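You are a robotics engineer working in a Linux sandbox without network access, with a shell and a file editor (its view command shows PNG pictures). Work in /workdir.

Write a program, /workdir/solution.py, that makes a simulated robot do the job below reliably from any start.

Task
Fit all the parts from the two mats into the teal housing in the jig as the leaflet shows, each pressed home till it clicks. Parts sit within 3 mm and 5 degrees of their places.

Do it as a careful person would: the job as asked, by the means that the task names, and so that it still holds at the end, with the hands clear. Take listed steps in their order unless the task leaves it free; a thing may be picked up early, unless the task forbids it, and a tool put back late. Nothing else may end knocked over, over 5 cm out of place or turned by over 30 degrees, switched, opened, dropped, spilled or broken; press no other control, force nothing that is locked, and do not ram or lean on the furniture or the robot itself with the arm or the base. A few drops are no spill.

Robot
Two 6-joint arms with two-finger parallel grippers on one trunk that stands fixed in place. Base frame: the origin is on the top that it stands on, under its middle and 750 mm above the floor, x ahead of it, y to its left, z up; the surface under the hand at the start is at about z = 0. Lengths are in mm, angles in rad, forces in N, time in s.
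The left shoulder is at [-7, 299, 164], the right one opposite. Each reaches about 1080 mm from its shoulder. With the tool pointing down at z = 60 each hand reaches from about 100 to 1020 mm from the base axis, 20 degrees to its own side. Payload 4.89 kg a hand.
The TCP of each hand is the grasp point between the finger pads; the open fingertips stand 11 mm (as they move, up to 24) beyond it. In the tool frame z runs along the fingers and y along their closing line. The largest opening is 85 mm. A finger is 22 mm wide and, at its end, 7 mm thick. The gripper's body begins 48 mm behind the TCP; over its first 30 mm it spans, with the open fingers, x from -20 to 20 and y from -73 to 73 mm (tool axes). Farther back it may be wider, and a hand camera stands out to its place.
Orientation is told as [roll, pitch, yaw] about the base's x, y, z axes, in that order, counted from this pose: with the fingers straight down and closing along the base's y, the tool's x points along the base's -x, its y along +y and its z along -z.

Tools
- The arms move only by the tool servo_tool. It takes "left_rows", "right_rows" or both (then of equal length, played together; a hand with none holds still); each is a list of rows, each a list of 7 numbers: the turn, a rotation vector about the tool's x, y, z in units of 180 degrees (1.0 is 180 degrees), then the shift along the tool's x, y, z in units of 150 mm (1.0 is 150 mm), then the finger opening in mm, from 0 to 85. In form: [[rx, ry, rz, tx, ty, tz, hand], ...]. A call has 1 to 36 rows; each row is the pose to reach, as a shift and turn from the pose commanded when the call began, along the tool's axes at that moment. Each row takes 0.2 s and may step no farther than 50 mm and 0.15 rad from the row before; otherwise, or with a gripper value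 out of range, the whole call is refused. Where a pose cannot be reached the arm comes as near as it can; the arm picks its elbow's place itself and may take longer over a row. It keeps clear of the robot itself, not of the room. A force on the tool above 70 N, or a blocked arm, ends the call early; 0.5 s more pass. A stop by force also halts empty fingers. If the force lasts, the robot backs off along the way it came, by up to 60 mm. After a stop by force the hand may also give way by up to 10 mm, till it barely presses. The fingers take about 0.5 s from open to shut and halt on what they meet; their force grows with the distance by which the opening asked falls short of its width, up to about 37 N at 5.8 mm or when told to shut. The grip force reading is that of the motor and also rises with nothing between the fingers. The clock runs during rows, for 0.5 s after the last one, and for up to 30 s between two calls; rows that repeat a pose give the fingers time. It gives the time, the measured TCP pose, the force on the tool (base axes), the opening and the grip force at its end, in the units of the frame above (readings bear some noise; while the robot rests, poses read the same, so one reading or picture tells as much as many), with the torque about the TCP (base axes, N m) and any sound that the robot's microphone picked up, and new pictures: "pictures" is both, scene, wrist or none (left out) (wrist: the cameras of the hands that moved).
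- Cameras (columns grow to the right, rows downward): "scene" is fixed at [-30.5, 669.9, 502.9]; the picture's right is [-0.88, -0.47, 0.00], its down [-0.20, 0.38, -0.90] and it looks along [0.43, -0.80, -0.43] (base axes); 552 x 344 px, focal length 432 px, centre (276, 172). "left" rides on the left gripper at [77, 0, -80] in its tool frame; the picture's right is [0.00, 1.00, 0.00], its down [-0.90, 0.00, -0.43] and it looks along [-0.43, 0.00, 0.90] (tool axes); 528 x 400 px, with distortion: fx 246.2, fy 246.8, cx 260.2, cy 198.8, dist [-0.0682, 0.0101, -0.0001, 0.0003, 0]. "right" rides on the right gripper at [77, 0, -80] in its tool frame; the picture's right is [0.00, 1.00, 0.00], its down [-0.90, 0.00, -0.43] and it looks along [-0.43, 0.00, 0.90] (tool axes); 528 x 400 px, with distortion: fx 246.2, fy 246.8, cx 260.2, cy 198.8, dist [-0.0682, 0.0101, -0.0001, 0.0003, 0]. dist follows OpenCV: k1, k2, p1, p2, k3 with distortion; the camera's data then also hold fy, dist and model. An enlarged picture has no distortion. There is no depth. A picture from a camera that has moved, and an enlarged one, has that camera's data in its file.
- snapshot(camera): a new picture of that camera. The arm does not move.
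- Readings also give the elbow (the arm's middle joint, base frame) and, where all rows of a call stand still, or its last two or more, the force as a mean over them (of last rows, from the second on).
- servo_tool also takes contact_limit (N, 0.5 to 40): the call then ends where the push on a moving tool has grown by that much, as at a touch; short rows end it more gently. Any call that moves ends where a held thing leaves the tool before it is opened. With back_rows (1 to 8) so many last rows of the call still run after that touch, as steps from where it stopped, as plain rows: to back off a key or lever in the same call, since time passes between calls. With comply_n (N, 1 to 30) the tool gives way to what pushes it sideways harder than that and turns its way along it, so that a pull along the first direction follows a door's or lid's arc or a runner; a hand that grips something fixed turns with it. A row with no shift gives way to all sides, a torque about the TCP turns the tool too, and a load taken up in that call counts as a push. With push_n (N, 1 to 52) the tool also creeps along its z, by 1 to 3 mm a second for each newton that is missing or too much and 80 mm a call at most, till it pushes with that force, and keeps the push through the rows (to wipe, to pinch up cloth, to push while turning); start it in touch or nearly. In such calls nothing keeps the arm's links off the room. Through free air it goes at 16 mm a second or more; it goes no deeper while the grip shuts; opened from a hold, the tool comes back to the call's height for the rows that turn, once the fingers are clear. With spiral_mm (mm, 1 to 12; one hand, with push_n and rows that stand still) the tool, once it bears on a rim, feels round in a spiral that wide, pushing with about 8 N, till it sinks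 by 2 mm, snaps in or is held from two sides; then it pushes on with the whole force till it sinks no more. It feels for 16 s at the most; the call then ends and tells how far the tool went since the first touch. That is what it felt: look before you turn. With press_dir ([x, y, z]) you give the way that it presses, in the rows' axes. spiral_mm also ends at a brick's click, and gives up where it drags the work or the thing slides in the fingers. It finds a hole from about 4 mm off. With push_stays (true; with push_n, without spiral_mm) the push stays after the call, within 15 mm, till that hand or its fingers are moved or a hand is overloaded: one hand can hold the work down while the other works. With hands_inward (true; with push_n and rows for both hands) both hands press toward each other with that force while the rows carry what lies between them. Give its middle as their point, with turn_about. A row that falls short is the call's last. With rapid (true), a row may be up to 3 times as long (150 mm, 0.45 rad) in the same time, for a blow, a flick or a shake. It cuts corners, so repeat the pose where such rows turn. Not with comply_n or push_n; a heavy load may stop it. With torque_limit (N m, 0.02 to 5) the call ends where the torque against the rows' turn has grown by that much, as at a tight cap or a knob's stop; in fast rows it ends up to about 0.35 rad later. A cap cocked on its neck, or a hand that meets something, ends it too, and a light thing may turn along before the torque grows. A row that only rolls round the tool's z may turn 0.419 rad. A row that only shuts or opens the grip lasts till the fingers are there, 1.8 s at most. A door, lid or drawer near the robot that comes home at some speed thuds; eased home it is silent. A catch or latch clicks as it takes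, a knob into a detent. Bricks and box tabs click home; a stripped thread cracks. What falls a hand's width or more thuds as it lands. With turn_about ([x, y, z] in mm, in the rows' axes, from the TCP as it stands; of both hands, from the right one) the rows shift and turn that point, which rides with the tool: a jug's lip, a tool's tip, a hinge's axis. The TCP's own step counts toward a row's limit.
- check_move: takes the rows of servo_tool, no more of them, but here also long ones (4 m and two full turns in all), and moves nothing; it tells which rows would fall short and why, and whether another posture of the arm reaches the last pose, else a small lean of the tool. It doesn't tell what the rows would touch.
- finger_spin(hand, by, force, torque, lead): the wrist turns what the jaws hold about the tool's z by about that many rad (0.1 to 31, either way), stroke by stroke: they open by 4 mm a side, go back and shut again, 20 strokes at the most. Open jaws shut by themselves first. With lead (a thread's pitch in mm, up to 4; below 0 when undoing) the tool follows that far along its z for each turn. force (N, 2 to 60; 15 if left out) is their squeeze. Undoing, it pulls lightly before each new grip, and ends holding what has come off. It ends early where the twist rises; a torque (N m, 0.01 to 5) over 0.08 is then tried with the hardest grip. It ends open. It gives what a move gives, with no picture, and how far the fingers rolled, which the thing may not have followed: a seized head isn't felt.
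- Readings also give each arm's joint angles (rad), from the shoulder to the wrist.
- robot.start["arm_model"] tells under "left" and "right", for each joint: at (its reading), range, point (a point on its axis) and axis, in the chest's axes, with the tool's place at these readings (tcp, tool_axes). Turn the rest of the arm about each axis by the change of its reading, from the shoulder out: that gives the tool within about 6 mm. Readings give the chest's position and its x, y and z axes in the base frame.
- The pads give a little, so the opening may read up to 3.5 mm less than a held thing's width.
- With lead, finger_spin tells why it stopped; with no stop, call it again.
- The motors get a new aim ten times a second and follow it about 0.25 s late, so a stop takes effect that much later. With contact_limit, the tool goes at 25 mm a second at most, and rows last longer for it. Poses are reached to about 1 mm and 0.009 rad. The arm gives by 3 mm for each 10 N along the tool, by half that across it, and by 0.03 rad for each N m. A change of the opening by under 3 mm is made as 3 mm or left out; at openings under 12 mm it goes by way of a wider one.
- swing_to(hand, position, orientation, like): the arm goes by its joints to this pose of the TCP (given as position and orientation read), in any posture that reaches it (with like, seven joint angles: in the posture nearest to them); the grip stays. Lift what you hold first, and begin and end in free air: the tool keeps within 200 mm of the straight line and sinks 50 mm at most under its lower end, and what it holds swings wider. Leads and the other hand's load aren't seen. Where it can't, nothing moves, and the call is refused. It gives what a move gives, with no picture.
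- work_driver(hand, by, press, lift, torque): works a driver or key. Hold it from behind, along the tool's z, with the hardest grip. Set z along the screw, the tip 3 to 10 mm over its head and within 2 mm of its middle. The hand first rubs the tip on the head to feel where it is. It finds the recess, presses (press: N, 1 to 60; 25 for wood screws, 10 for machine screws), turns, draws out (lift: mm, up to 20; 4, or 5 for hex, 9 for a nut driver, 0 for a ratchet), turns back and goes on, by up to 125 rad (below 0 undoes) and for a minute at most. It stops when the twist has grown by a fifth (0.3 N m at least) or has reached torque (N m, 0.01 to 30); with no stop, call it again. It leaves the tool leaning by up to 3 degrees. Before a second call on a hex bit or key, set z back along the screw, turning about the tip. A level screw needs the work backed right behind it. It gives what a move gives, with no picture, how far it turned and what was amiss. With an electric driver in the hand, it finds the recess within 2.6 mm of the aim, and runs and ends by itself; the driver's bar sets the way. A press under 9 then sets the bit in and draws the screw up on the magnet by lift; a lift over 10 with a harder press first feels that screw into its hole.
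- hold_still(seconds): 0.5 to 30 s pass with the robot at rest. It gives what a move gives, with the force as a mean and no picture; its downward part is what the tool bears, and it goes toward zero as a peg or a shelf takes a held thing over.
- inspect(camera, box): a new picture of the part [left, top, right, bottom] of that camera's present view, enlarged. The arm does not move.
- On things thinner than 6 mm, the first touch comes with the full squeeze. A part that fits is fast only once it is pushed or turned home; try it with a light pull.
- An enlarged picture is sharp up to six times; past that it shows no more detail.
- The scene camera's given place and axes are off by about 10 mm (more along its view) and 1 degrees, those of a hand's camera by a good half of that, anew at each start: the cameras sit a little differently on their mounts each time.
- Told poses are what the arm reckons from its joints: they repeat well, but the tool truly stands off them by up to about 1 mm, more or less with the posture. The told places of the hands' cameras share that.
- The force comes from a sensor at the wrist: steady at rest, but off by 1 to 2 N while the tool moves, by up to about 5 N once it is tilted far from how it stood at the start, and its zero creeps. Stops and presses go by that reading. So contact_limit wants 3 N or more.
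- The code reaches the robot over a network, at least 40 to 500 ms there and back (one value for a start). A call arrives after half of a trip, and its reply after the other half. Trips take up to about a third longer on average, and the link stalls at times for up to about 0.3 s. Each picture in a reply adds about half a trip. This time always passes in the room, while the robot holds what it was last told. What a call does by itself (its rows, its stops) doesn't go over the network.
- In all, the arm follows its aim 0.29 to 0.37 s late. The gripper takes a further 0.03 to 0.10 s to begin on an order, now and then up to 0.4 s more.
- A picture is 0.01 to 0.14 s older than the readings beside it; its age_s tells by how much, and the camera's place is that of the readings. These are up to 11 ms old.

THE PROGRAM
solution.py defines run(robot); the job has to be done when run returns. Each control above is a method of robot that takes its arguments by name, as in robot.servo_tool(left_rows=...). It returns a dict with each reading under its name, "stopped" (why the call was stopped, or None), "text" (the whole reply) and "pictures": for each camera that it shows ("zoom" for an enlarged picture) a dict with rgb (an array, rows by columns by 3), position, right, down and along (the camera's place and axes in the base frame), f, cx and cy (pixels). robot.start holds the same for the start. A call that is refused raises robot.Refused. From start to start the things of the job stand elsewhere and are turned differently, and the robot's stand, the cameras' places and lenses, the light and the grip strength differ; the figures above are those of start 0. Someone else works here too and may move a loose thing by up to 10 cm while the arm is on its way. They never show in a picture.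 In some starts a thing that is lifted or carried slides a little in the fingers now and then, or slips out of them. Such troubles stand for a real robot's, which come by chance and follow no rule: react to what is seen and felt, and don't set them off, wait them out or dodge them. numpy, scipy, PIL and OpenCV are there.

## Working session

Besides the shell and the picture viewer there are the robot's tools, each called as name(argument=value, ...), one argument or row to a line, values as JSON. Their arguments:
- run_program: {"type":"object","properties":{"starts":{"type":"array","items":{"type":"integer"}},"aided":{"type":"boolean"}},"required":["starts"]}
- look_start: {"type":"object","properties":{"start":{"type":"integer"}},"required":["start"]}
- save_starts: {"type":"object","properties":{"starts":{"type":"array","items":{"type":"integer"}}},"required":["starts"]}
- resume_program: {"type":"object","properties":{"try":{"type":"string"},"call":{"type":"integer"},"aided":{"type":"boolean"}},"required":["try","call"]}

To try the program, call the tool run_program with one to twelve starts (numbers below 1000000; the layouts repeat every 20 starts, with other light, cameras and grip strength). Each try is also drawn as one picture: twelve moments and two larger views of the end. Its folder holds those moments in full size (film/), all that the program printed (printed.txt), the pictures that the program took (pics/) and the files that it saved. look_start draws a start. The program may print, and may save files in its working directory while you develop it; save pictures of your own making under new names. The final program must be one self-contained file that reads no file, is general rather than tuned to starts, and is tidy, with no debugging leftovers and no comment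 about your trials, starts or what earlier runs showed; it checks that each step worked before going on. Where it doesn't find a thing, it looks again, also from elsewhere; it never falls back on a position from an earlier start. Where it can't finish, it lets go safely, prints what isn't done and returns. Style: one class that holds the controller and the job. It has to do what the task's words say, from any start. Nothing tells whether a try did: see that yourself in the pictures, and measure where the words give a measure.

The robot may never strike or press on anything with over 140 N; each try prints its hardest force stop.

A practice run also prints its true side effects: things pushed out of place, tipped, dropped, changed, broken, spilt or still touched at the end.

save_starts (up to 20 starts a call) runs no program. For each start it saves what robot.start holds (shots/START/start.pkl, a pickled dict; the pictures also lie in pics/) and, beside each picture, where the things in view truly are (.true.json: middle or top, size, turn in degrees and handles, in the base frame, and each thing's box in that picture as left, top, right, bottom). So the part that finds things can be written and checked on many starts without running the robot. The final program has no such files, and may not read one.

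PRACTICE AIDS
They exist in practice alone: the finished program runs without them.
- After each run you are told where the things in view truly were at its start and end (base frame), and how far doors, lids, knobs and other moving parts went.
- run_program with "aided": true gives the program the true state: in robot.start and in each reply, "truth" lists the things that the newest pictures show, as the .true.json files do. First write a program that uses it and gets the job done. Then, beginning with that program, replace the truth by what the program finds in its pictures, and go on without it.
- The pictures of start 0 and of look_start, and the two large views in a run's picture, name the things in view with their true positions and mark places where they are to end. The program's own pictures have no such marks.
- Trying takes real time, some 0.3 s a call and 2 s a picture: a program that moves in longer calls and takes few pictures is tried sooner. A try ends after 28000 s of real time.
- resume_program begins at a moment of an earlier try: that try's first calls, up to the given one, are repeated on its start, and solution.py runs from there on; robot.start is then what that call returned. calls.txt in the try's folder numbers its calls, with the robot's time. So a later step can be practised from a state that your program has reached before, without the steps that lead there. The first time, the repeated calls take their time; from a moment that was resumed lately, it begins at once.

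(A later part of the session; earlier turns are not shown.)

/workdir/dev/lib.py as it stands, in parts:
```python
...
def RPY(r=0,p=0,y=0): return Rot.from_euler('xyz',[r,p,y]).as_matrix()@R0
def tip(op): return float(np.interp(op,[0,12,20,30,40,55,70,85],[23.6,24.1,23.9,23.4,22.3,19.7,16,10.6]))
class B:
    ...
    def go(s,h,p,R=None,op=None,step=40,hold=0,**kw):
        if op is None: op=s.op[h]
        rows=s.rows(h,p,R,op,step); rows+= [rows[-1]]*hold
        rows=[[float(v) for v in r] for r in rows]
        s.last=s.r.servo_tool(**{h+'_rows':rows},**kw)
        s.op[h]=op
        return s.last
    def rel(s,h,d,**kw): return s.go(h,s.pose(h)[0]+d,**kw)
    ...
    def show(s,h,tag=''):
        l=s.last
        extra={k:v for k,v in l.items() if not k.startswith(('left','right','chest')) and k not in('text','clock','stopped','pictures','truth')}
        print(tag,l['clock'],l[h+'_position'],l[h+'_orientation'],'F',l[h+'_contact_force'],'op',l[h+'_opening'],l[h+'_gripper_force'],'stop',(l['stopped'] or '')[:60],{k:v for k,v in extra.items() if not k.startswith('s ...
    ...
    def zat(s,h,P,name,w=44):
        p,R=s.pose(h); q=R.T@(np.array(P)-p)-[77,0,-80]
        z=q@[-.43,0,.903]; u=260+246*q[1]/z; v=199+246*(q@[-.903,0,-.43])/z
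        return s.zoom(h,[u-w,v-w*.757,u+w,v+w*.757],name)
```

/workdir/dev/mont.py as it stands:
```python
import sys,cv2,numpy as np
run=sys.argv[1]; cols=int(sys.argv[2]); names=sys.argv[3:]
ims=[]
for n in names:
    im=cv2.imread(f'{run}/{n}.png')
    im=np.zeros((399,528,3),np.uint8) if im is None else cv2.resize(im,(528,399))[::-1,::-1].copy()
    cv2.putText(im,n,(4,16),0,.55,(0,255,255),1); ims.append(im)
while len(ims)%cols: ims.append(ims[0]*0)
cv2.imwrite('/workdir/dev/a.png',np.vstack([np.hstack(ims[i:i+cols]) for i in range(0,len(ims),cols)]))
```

View /workdir/dev/a.png

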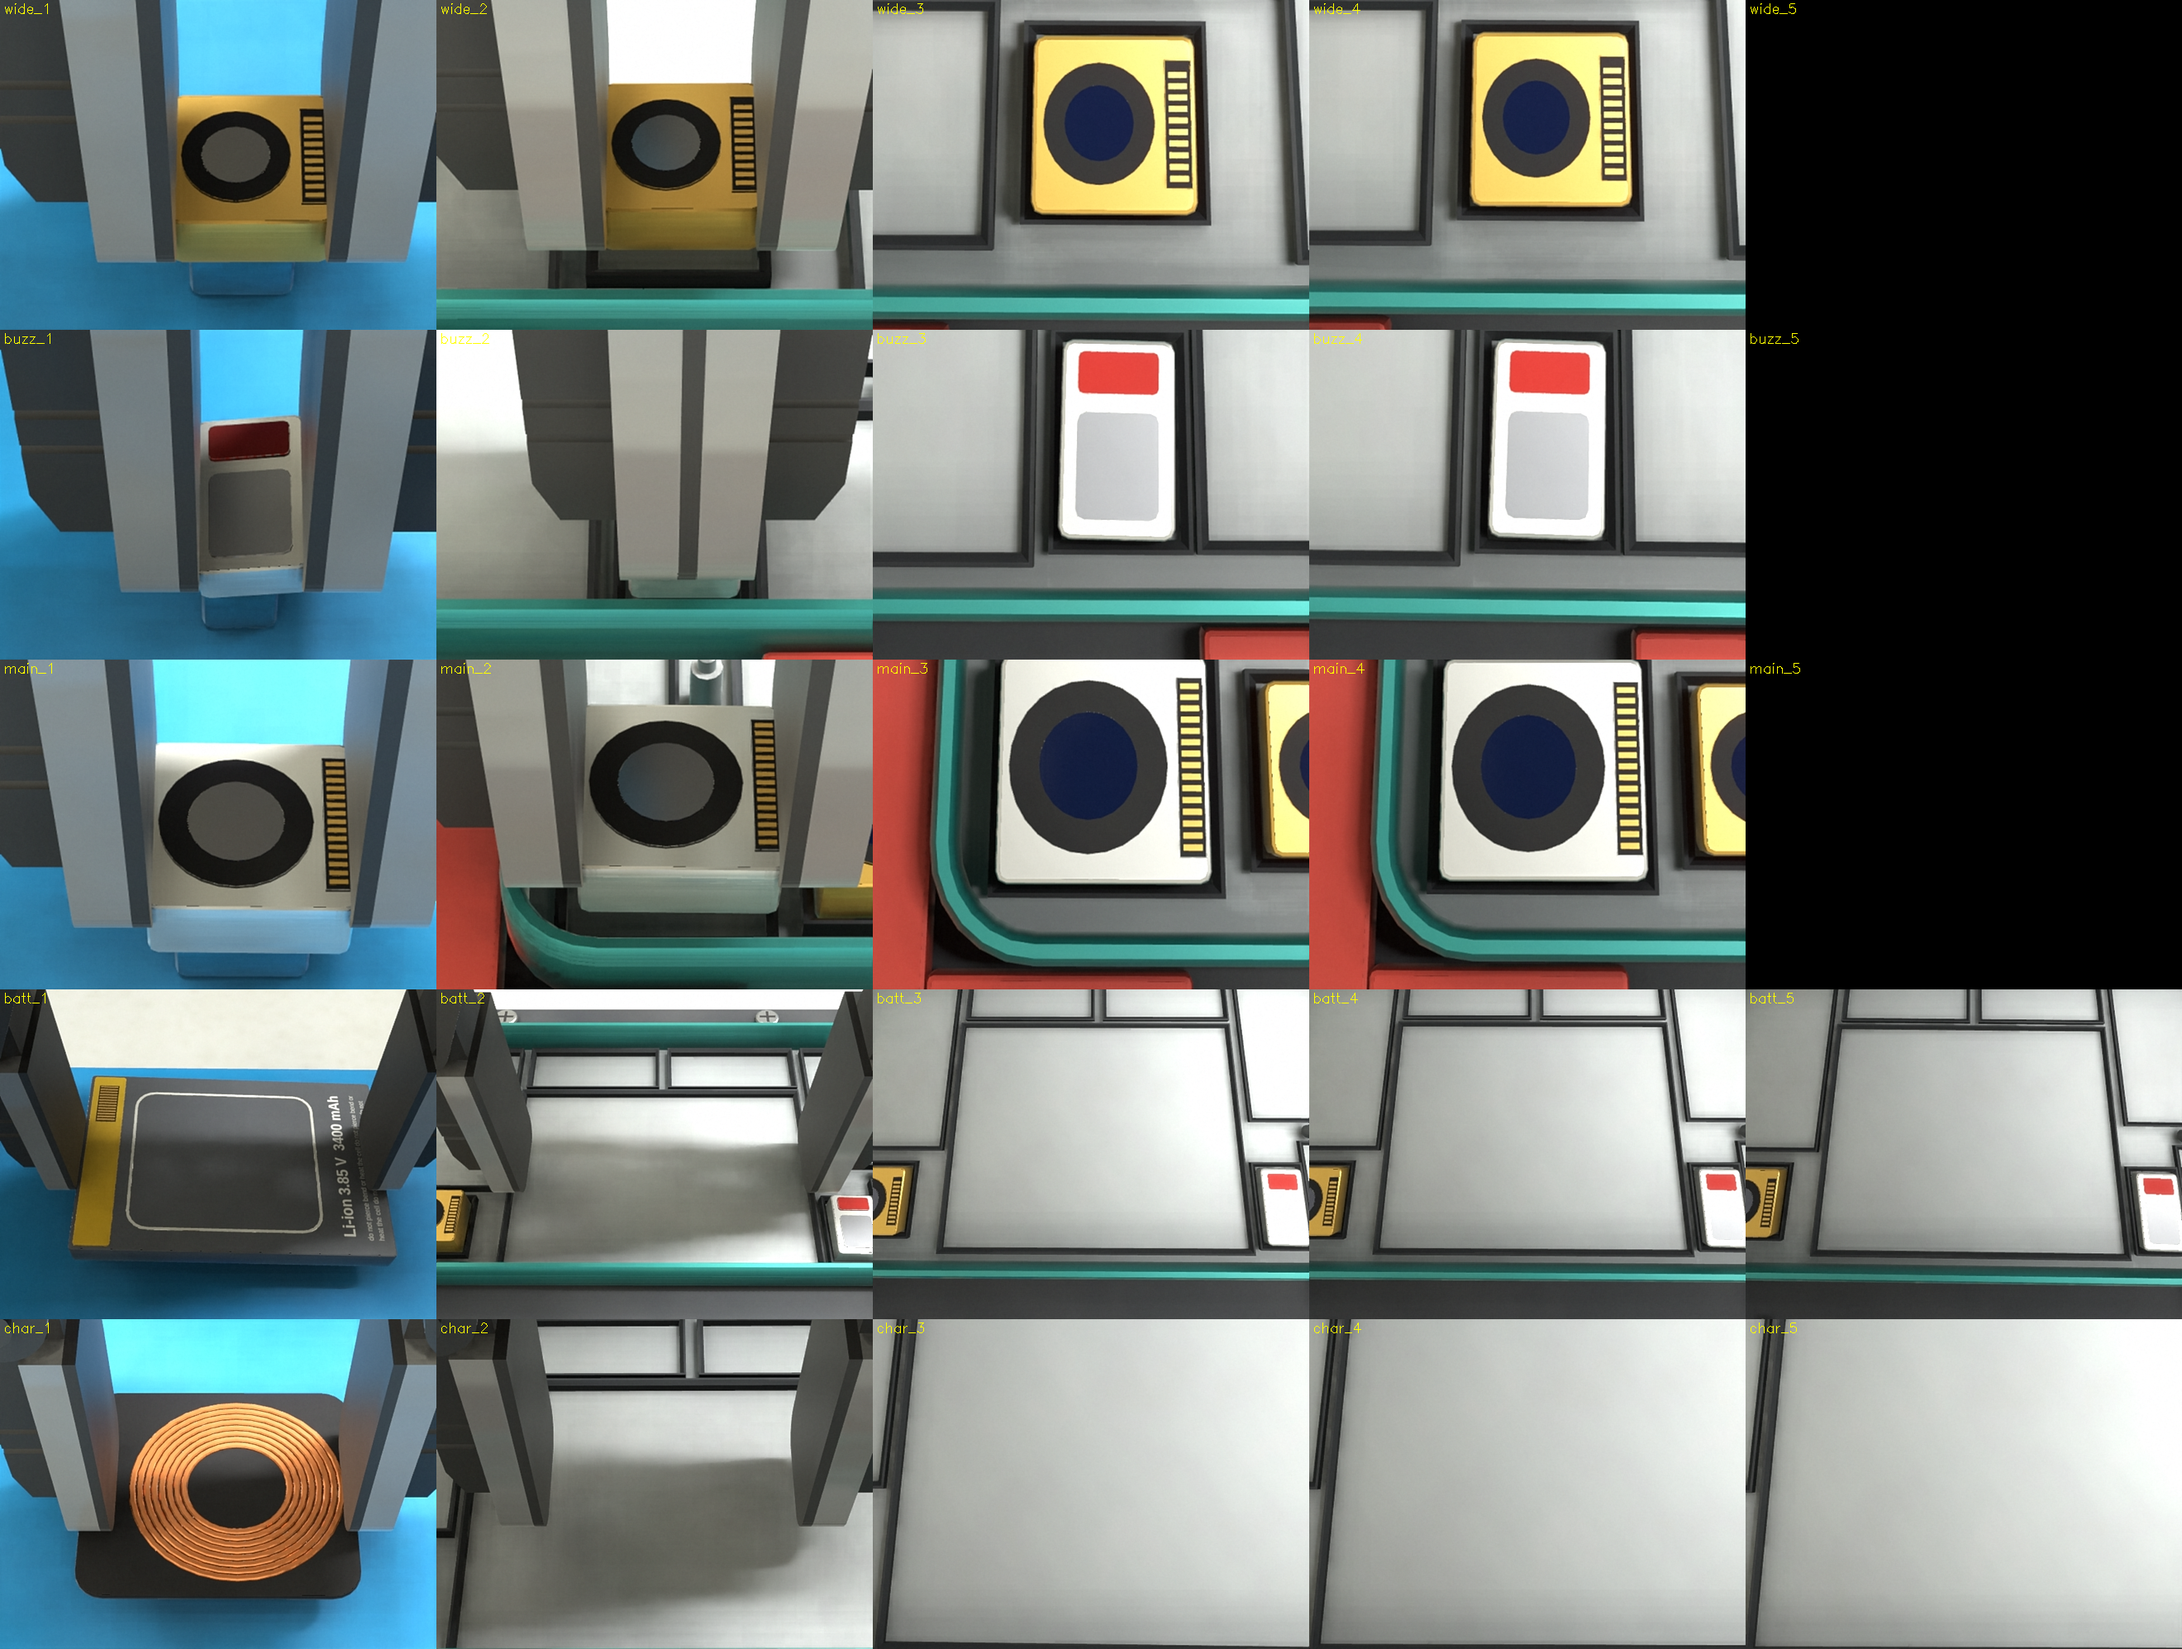

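```bash
cd /workdir; cat dev/lib.py > solution.py; cat >> solution.py <<'E'
CAM=np.array([77,0,-80.]); AL=np.array([-.43,0,.903])
def run(robot):
    b=B(robot); h='left'
    def look(tgt,R,d):
        al=R@AL; cam=np.array(tgt)-al*d
        b.go('right',cam-R@CAM,R,hold=2); b.show('right')
    b.go(h,[380,200,200],RPY(0,0,-np.pi/2))
    b.go('right',[300,-300,250],RPY(0,0,np.pi/2))
    def do(name,src,h_,w,g,ops,zw):
        R=RPY(0,0,-np.pi/2-.011); topz=11+h_
        b.go(h,[*src,80],R,op=ops[0])
        look([*src,14],RPY(0,-.9,np.pi/2),270)
        b.go(h,[*src,topz-g+tip(w)+5],R)
        b.go(h,[*src,topz-g+tip(w)],R,hold=2); b.show(h,name)
        b.zat('right',[*src,18],name+'0',zw)
        for i,op in enumerate(ops[1:]):
            b.rel(h,0,op=op,hold=3); b.show(h,'grip')
            b.zat('right',[*src,18],name+str(i+1),zw)
        b.rel(h,[0,0,10]); b.show(h,'up'); b.zat('right',[*src,18],name+'up',zw)
        b.rel(h,[0,0,-10],step=3); b.rel(h,0,op=ops[0],hold=3); b.rel(h,[0,0,50])
    do('batt',[272.46,98.24],6,73,2.5,[81,77,73,67],52)
    do('coil',[283.39,182.2],1.5,44,1.5,[52,48,44,38],40)
    do('main',[360.55,87.57],7,18,2,[26,22,18,12],36)
E
```

```text
(no output)
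```

run_program(
  starts=[0],
)

```text
start 0: the program ran to its end; ended at 62 s after 50 calls; force stops 0; side effects: none; picture: runs/010_start0/film.png
truly, at the start (base frame, mm): main camera middle [362.0, 87.0, 15.0], turned -91.0 degrees; wide-angle camera middle [362.0, 141.0, 14.0], turned -91.0 degrees; earpiece speaker middle [363.0, 193.0, 14.0], turned -91.0 degrees; selfie camera middle [363.0, 241.0, 14.0], turned -91.0 degrees; headphone socket middle [285.0, 244.0, 14.0], turned -91.0 degrees; mainboard middle [388.0, -229.0, 13.0], turned -88.0 degrees; battery pack middle [274.0, 98.0, 14.0], turned -91.0 degrees; side key module middle [304.0, -264.0, 13.0], turned -88.0 degrees; aerial module middle [306.0, -312.0, 13.0], turned -88.0 degrees; buzzer motor middle [178.0, 145.0, 13.0], turned -91.0 degrees; loudspeaker middle [178.0, 89.0, 14.0], turned -91.0 degrees; charging board middle [198.0, -237.0, 14.0], turned -88.0 degrees; card reader middle [391.0, -296.0, 12.0], turned -88.0 degrees; shield can middle [393.0, -350.0, 12.0], turned -88.0 degrees; charging coil middle [285.0, 182.0, 12.0], turned -91.0 degrees; link board middle [292.0, -217.0, 12.0], turned -88.0 degrees
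truly, at the end (base frame, mm): main camera middle [363.0, 87.0, 15.0], turned -92.0 degrees; wide-angle camera middle [362.0, 141.0, 14.0], turned -91.0 degrees; earpiece speaker middle [363.0, 193.0, 14.0], turned -91.0 degrees; selfie camera middle [363.0, 241.0, 14.0], turned -91.0 degrees; headphone socket middle [285.0, 244.0, 14.0], turned -91.0 degrees; mainboard middle [388.0, -229.0, 13.0], turned -88.0 degrees; battery pack middle [274.0, 99.0, 14.0], turned -91.0 degrees; side key module middle [304.0, -264.0, 13.0], turned -88.0 degrees; aerial module middle [306.0, -312.0, 13.0], turned -88.0 degrees; buzzer motor middle [178.0, 145.0, 13.0], turned -91.0 degrees; loudspeaker middle [178.0, 89.0, 14.0], turned -91.0 degrees; charging board middle [198.0, -237.0, 14.0], turned -88.0 degrees; card reader middle [391.0, -296.0, 12.0], turned -88.0 degrees; shield can middle [393.0, -350.0, 12.0], turned -88.0 degrees; charging coil middle [287.0, 182.0, 12.0], turned -90.0 degrees; link board middle [292.0, -217.0, 12.0], turned -88.0 degrees
 11.2 [272.3, -54.8, 85.3] [0.0, -0.899, 1.572] F [-1.0, -1.4, 1.3] op 85.2 0.0 stop  {}
batt 13.7 [273.4, 97.7, 29.1] [0.003, -0.006, -1.583] F [-0.1, -0.1, 0.3] op 81.1 0.2 stop  {}
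grip 15.6 [273.3, 97.7, 29.1] [0.003, -0.006, -1.583] F [0.1, -0.3, 0.1] op 77.2 0.0 stop  {}
grip 17.4 [273.3, 97.7, 29.0] [0.003, -0.006, -1.583] F [0.2, -0.8, 0.2] op 73.2 0.1 stop  {}
grip 19.7 [273.2, 97.7, 29.4] [0.003, -0.006, -1.583] F [-0.1, -0.2, 1.3] op 72.8 33.2 stop  {}
up 20.9 [273.3, 97.9, 39.4] [0.003, -0.006, -1.583] F [0.0, -0.1, -1.1] op 72.8 33.2 stop  {}
 29.1 [282.9, 29.9, 85.3] [0.0, -0.899, 1.572] F [-0.9, -1.4, 0.7] op 85.2 0.0 stop  {}
coil 31.6 [283.4, 182.4, 32.5] [0.0, 0.002, -1.576] F [-0.6, 0.0, 0.4] op 51.6 0.0 stop  {}
grip 33.4 [283.4, 182.4, 32.6] [0.0, 0.002, -1.576] F [-0.3, 0.0, 0.5] op 47.5 0.0 stop  {}
grip 35.3 [283.4, 182.4, 32.6] [0.0, 0.002, -1.576] F [-0.2, 0.1, 0.7] op 43.6 0.0 stop  {}
grip 37.3 [283.9, 182.0, 34.3] [0.003, 0.0, -1.576] F [-1.6, 0.1, 6.5] op 37.9 1.0 stop  {}
up 38.6 [283.6, 182.4, 43.1] [0.002, 0.0, -1.576] F [-0.4, -0.1, -0.6] op 37.6 0.1 stop  {}
 47.3 [360.8, -64.9, 84.5] [0.0, -0.899, 1.572] F [-1.5, -1.2, 0.9] op 85.2 0.1 stop  {}
main 49.6 [360.5, 87.6, 39.9] [0.005, 0.0, -1.585] F [-0.7, -0.4, 0.1] op 25.6 0.1 stop  {}
grip 51.5 [360.5, 87.7, 39.9] [0.005, 0.0, -1.583] F [-0.3, -0.4, 0.4] op 21.6 0.0 stop  {}
grip 53.3 [360.5, 87.6, 40.1] [0.005, 0.0, -1.583] F [-0.2, -0.9, 1.1] op 18.0 0.6 stop  {}
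grip 55.4 [360.8, 87.6, 42.2] [0.005, -0.002, -1.585] F [-1.6, 0.7, 6.3] op 12.4 0.0 stop  {}
up 56.6 [360.6, 88.0, 49.4] [0.004, -0.002, -1.585] F [-0.3, -0.6, -0.3] op 12.4 0.1 stop  {}
```

```bash
cd /workdir; python3 dev/mont.py runs/010_start0 4 {batt,coil,main}{0,2,3,up}
```

```text
(no output)
```

View /workdir/dev/a.png

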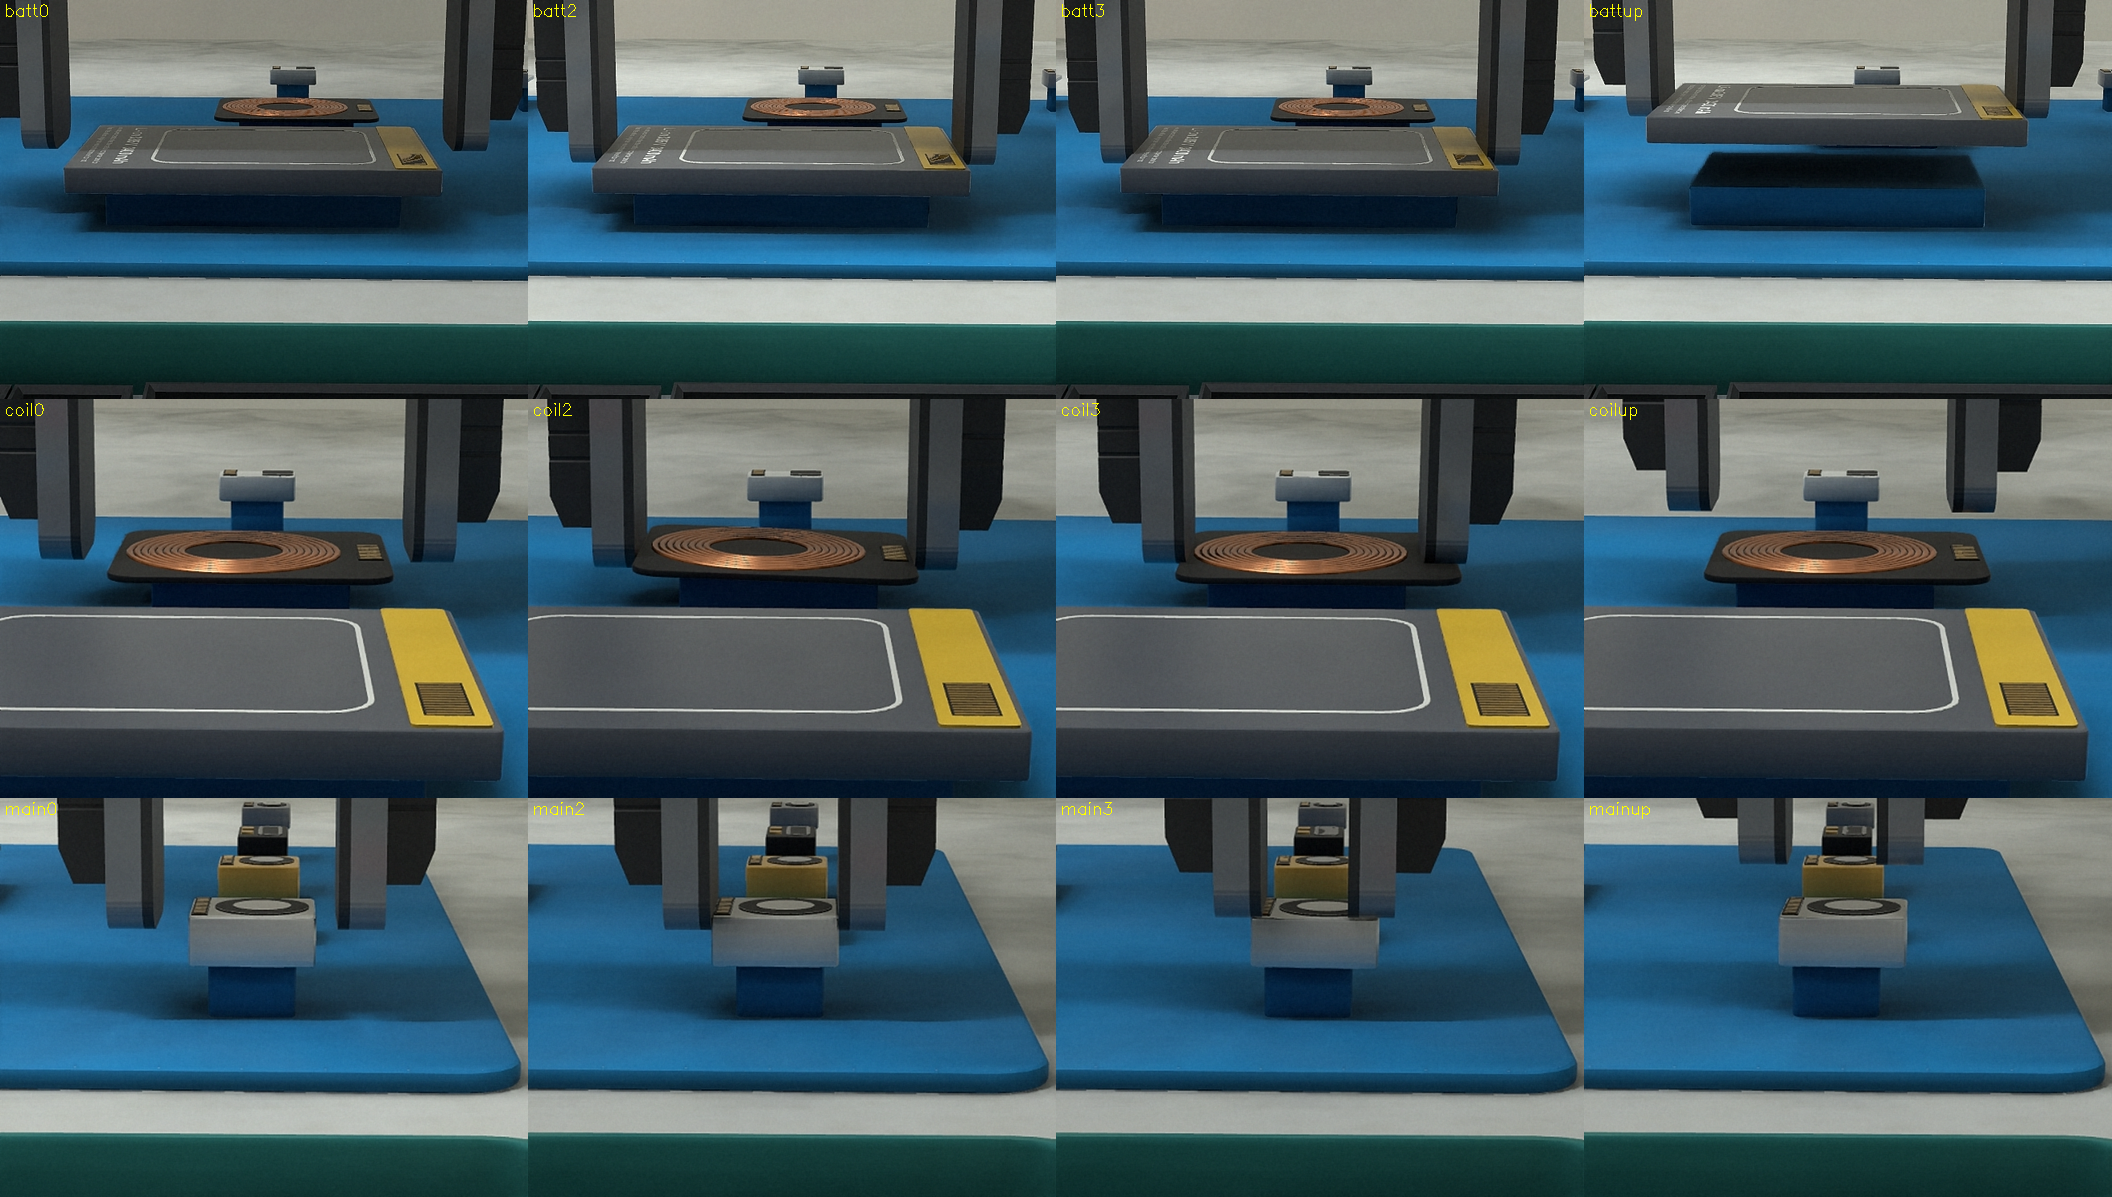

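```bash
cd /workdir; ls; ls dev runs; cat dev/lib.py; cat dev/geo.py; cat dev/mont.py
```

```text
dev
pics
runs
shots
solution.py
start0
dev:
a.png
b.png
fit1.npy
fit1.py
fit2.npy
fit2.py
geo.py
lay.py
lay2.py
leaf0.png
leaf1.png
leaf2.png
lib.py
m_left0.png
m_left1.png
m_scene0.png
m_scene1.png
mont.py
parts0.py
rim.py
sil.py

runs:
002_start1
003_start0
004_start0
005_start0
006_start0
007_start0
008_start0
009_start0
010_start0
import numpy as np, cv2, pickle, json
from scipy.spatial.transform import Rotation as Rot
np.set_printoptions(precision=2,suppress=True,linewidth=150)
R0=np.diag([-1.,1.,-1.])
def RPY(r=0,p=0,y=0): return Rot.from_euler('xyz',[r,p,y]).as_matrix()@R0
def tip(op): return float(np.interp(op,[0,12,20,30,40,55,70,85],[23.6,24.1,23.9,23.4,22.3,19.7,16,10.6]))
class B:
    def __init__(s,robot):
        s.r=robot; s.last=robot.start; s.n=0
        if 'left_position' not in s.last: s.last=robot.hold_still(seconds=.5)
        s.op={h:min(85.,s.last[h+'_opening']) for h in('left','right')}
    def pose(s,h): return np.array(s.last[h+'_position'],float),RPY(*s.last[h+'_orientation'])
    def rows(s,h,p,R,op,step=40,astep=.13):
        p0,Rr=s.pose(h)
        d=Rr.T@(np.array(p,float)-p0); rv=Rot.from_matrix(Rr.T@R).as_rotvec() if R is not None else np.zeros(3)
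        n=int(max(1,np.ceil(np.linalg.norm(d)/step),np.ceil(np.linalg.norm(rv)/astep)))
        return [[*(rv*k/n/np.pi),*(d*k/n/150),op] for k in range(1,n+1)]
    def go(s,h,p,R=None,op=None,step=40,hold=0,**kw):
        if op is None: op=s.op[h]
        rows=s.rows(h,p,R,op,step); rows+= [rows[-1]]*hold
        rows=[[float(v) for v in r] for r in rows]
        s.last=s.r.servo_tool(**{h+'_rows':rows},**kw)
        s.op[h]=op
        return s.last
    def rel(s,h,d,**kw): return s.go(h,s.pose(h)[0]+d,**kw)
    def fine(s,h,p,R,tol=.13,ztol=.35):
        p=np.array(p,float); s.go(h,p,R,hold=1); rng=np.random.default_rng(1)
        for i in range(80):
            q,Q=s.pose(h); e=q-p; a=Rot.from_matrix(Q.T@R).as_rotvec()
            if np.abs(e[:2]).max()<tol and abs(e[2])<ztol and np.abs(a).max()<.0055: break
            d=Q.T@(-e)*(.25 if np.abs(e).max()<.7 else .7); a=a*.4*(np.abs(a)>.005)
            w=Q.T@np.r_[rng.uniform(-1.5,1.5,2),rng.uniform(1,3)]
            rows=[[*(a/np.pi),*((d+w)/150),s.op[h]],[*(a/np.pi),*(d/150),s.op[h]]]
            s.last=s.r.servo_tool(**{h+'_rows':[[float(v) for v in r] for r in rows]})
        print('   fine',i,e,a*1000)
    def show(s,h,tag=''):
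        l=s.last
        extra={k:v for k,v in l.items() if not k.startswith(('left','right','chest')) and k not in('text','clock','stopped','pictures','truth')}
        print(tag,l['clock'],l[h+'_position'],l[h+'_orientation'],'F',l[h+'_contact_force'],'op',l[h+'_opening'],l[h+'_gripper_force'],'stop',(l['stopped'] or '')[:60],{k:v for k,v in extra.items() if not k.startswith('stopped')})
    def save(s,pic,name,h=None,truth=None):
        d=dict(pic)
        if h: d['tool']=s.pose(h); d['op']=s.last[h+'_opening']
        d['truth']=truth
        pickle.dump(d,open(name+'.pkl','wb'))
        cv2.imwrite(name+'.png',pic['rgb'][...,::-1])
    def snap(s,h,name):
        r=s.r.snapshot(camera=h); s.save(r['pictures'][h],name,h if h!='scene' else None,r.get('truth')); return r
    def zoom(s,h,box,name):
        r=s.r.inspect(camera=h,box=[int(b) for b in box]); s.save(r['pictures']['zoom'],name,h if h!='scene' else None,r.get('truth')); return r
    def zat(s,h,P,name,w=44):
        p,R=s.pose(h); q=R.T@(np.array(P)-p)-[77,0,-80]
        z=q@[-.43,0,.903]; u=260+246*q[1]/z; v=199+246*(q@[-.903,0,-.43])/z
        return s.zoom(h,[u-w,v-w*.757,u+w,v+w*.757],name)
import numpy as np, cv2, pickle
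from scipy.spatial.transform import Rotation as Rot
from scipy.ndimage import map_coordinates, gaussian_filter, gaussian_filter1d
from scipy.optimize import least_squares
def load(p): return pickle.load(open(p+'.pkl','rb'))
def camRT(d,cal=np.zeros(7)):
    R=np.array([d['right'],d['down'],d['along']]).T
    U,_,V=np.linalg.svd(R); R=U@V
    return np.array(d['position'])+R@cal[:3], R@Rot.from_rotvec(cal[3:6]).as_matrix()
def proj(d,P,cal=np.zeros(7)):
    t,R=camRT(d,cal); q=(P-t)@R
    return q[...,:2]/q[...,2:]*d['f']*(1+cal[6])+[d['cx'],d['cy']]
def ortho(d,x0,x1,y0,y1,z,s,cal=np.zeros(7)):
    X,Y=np.meshgrid(np.arange(x1,x0,-1/s),np.arange(y1,y0,-1/s),indexing='ij')
    uv=proj(d,np.stack([X,Y,X*0+z],-1),cal).astype(np.float32)
    return cv2.remap(d['rgb'],uv[...,0],uv[...,1],cv2.INTER_CUBIC)
import sys,cv2,numpy as np
run=sys.argv[1]; cols=int(sys.argv[2]); names=sys.argv[3:]
ims=[]
for n in names:
    im=cv2.imread(f'{run}/{n}.png')
    im=np.zeros((399,528,3),np.uint8) if im is None else cv2.resize(im,(528,399))[::-1,::-1].copy()
    cv2.putText(im,n,(4,16),0,.55,(0,255,255),1); ims.append(im)
while len(ims)%cols: ims.append(ims[0]*0)
cv2.imwrite('/workdir/dev/a.png',np.vstack([np.hstack(ims[i:i+cols]) for i in range(0,len(ims),cols)]))
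```

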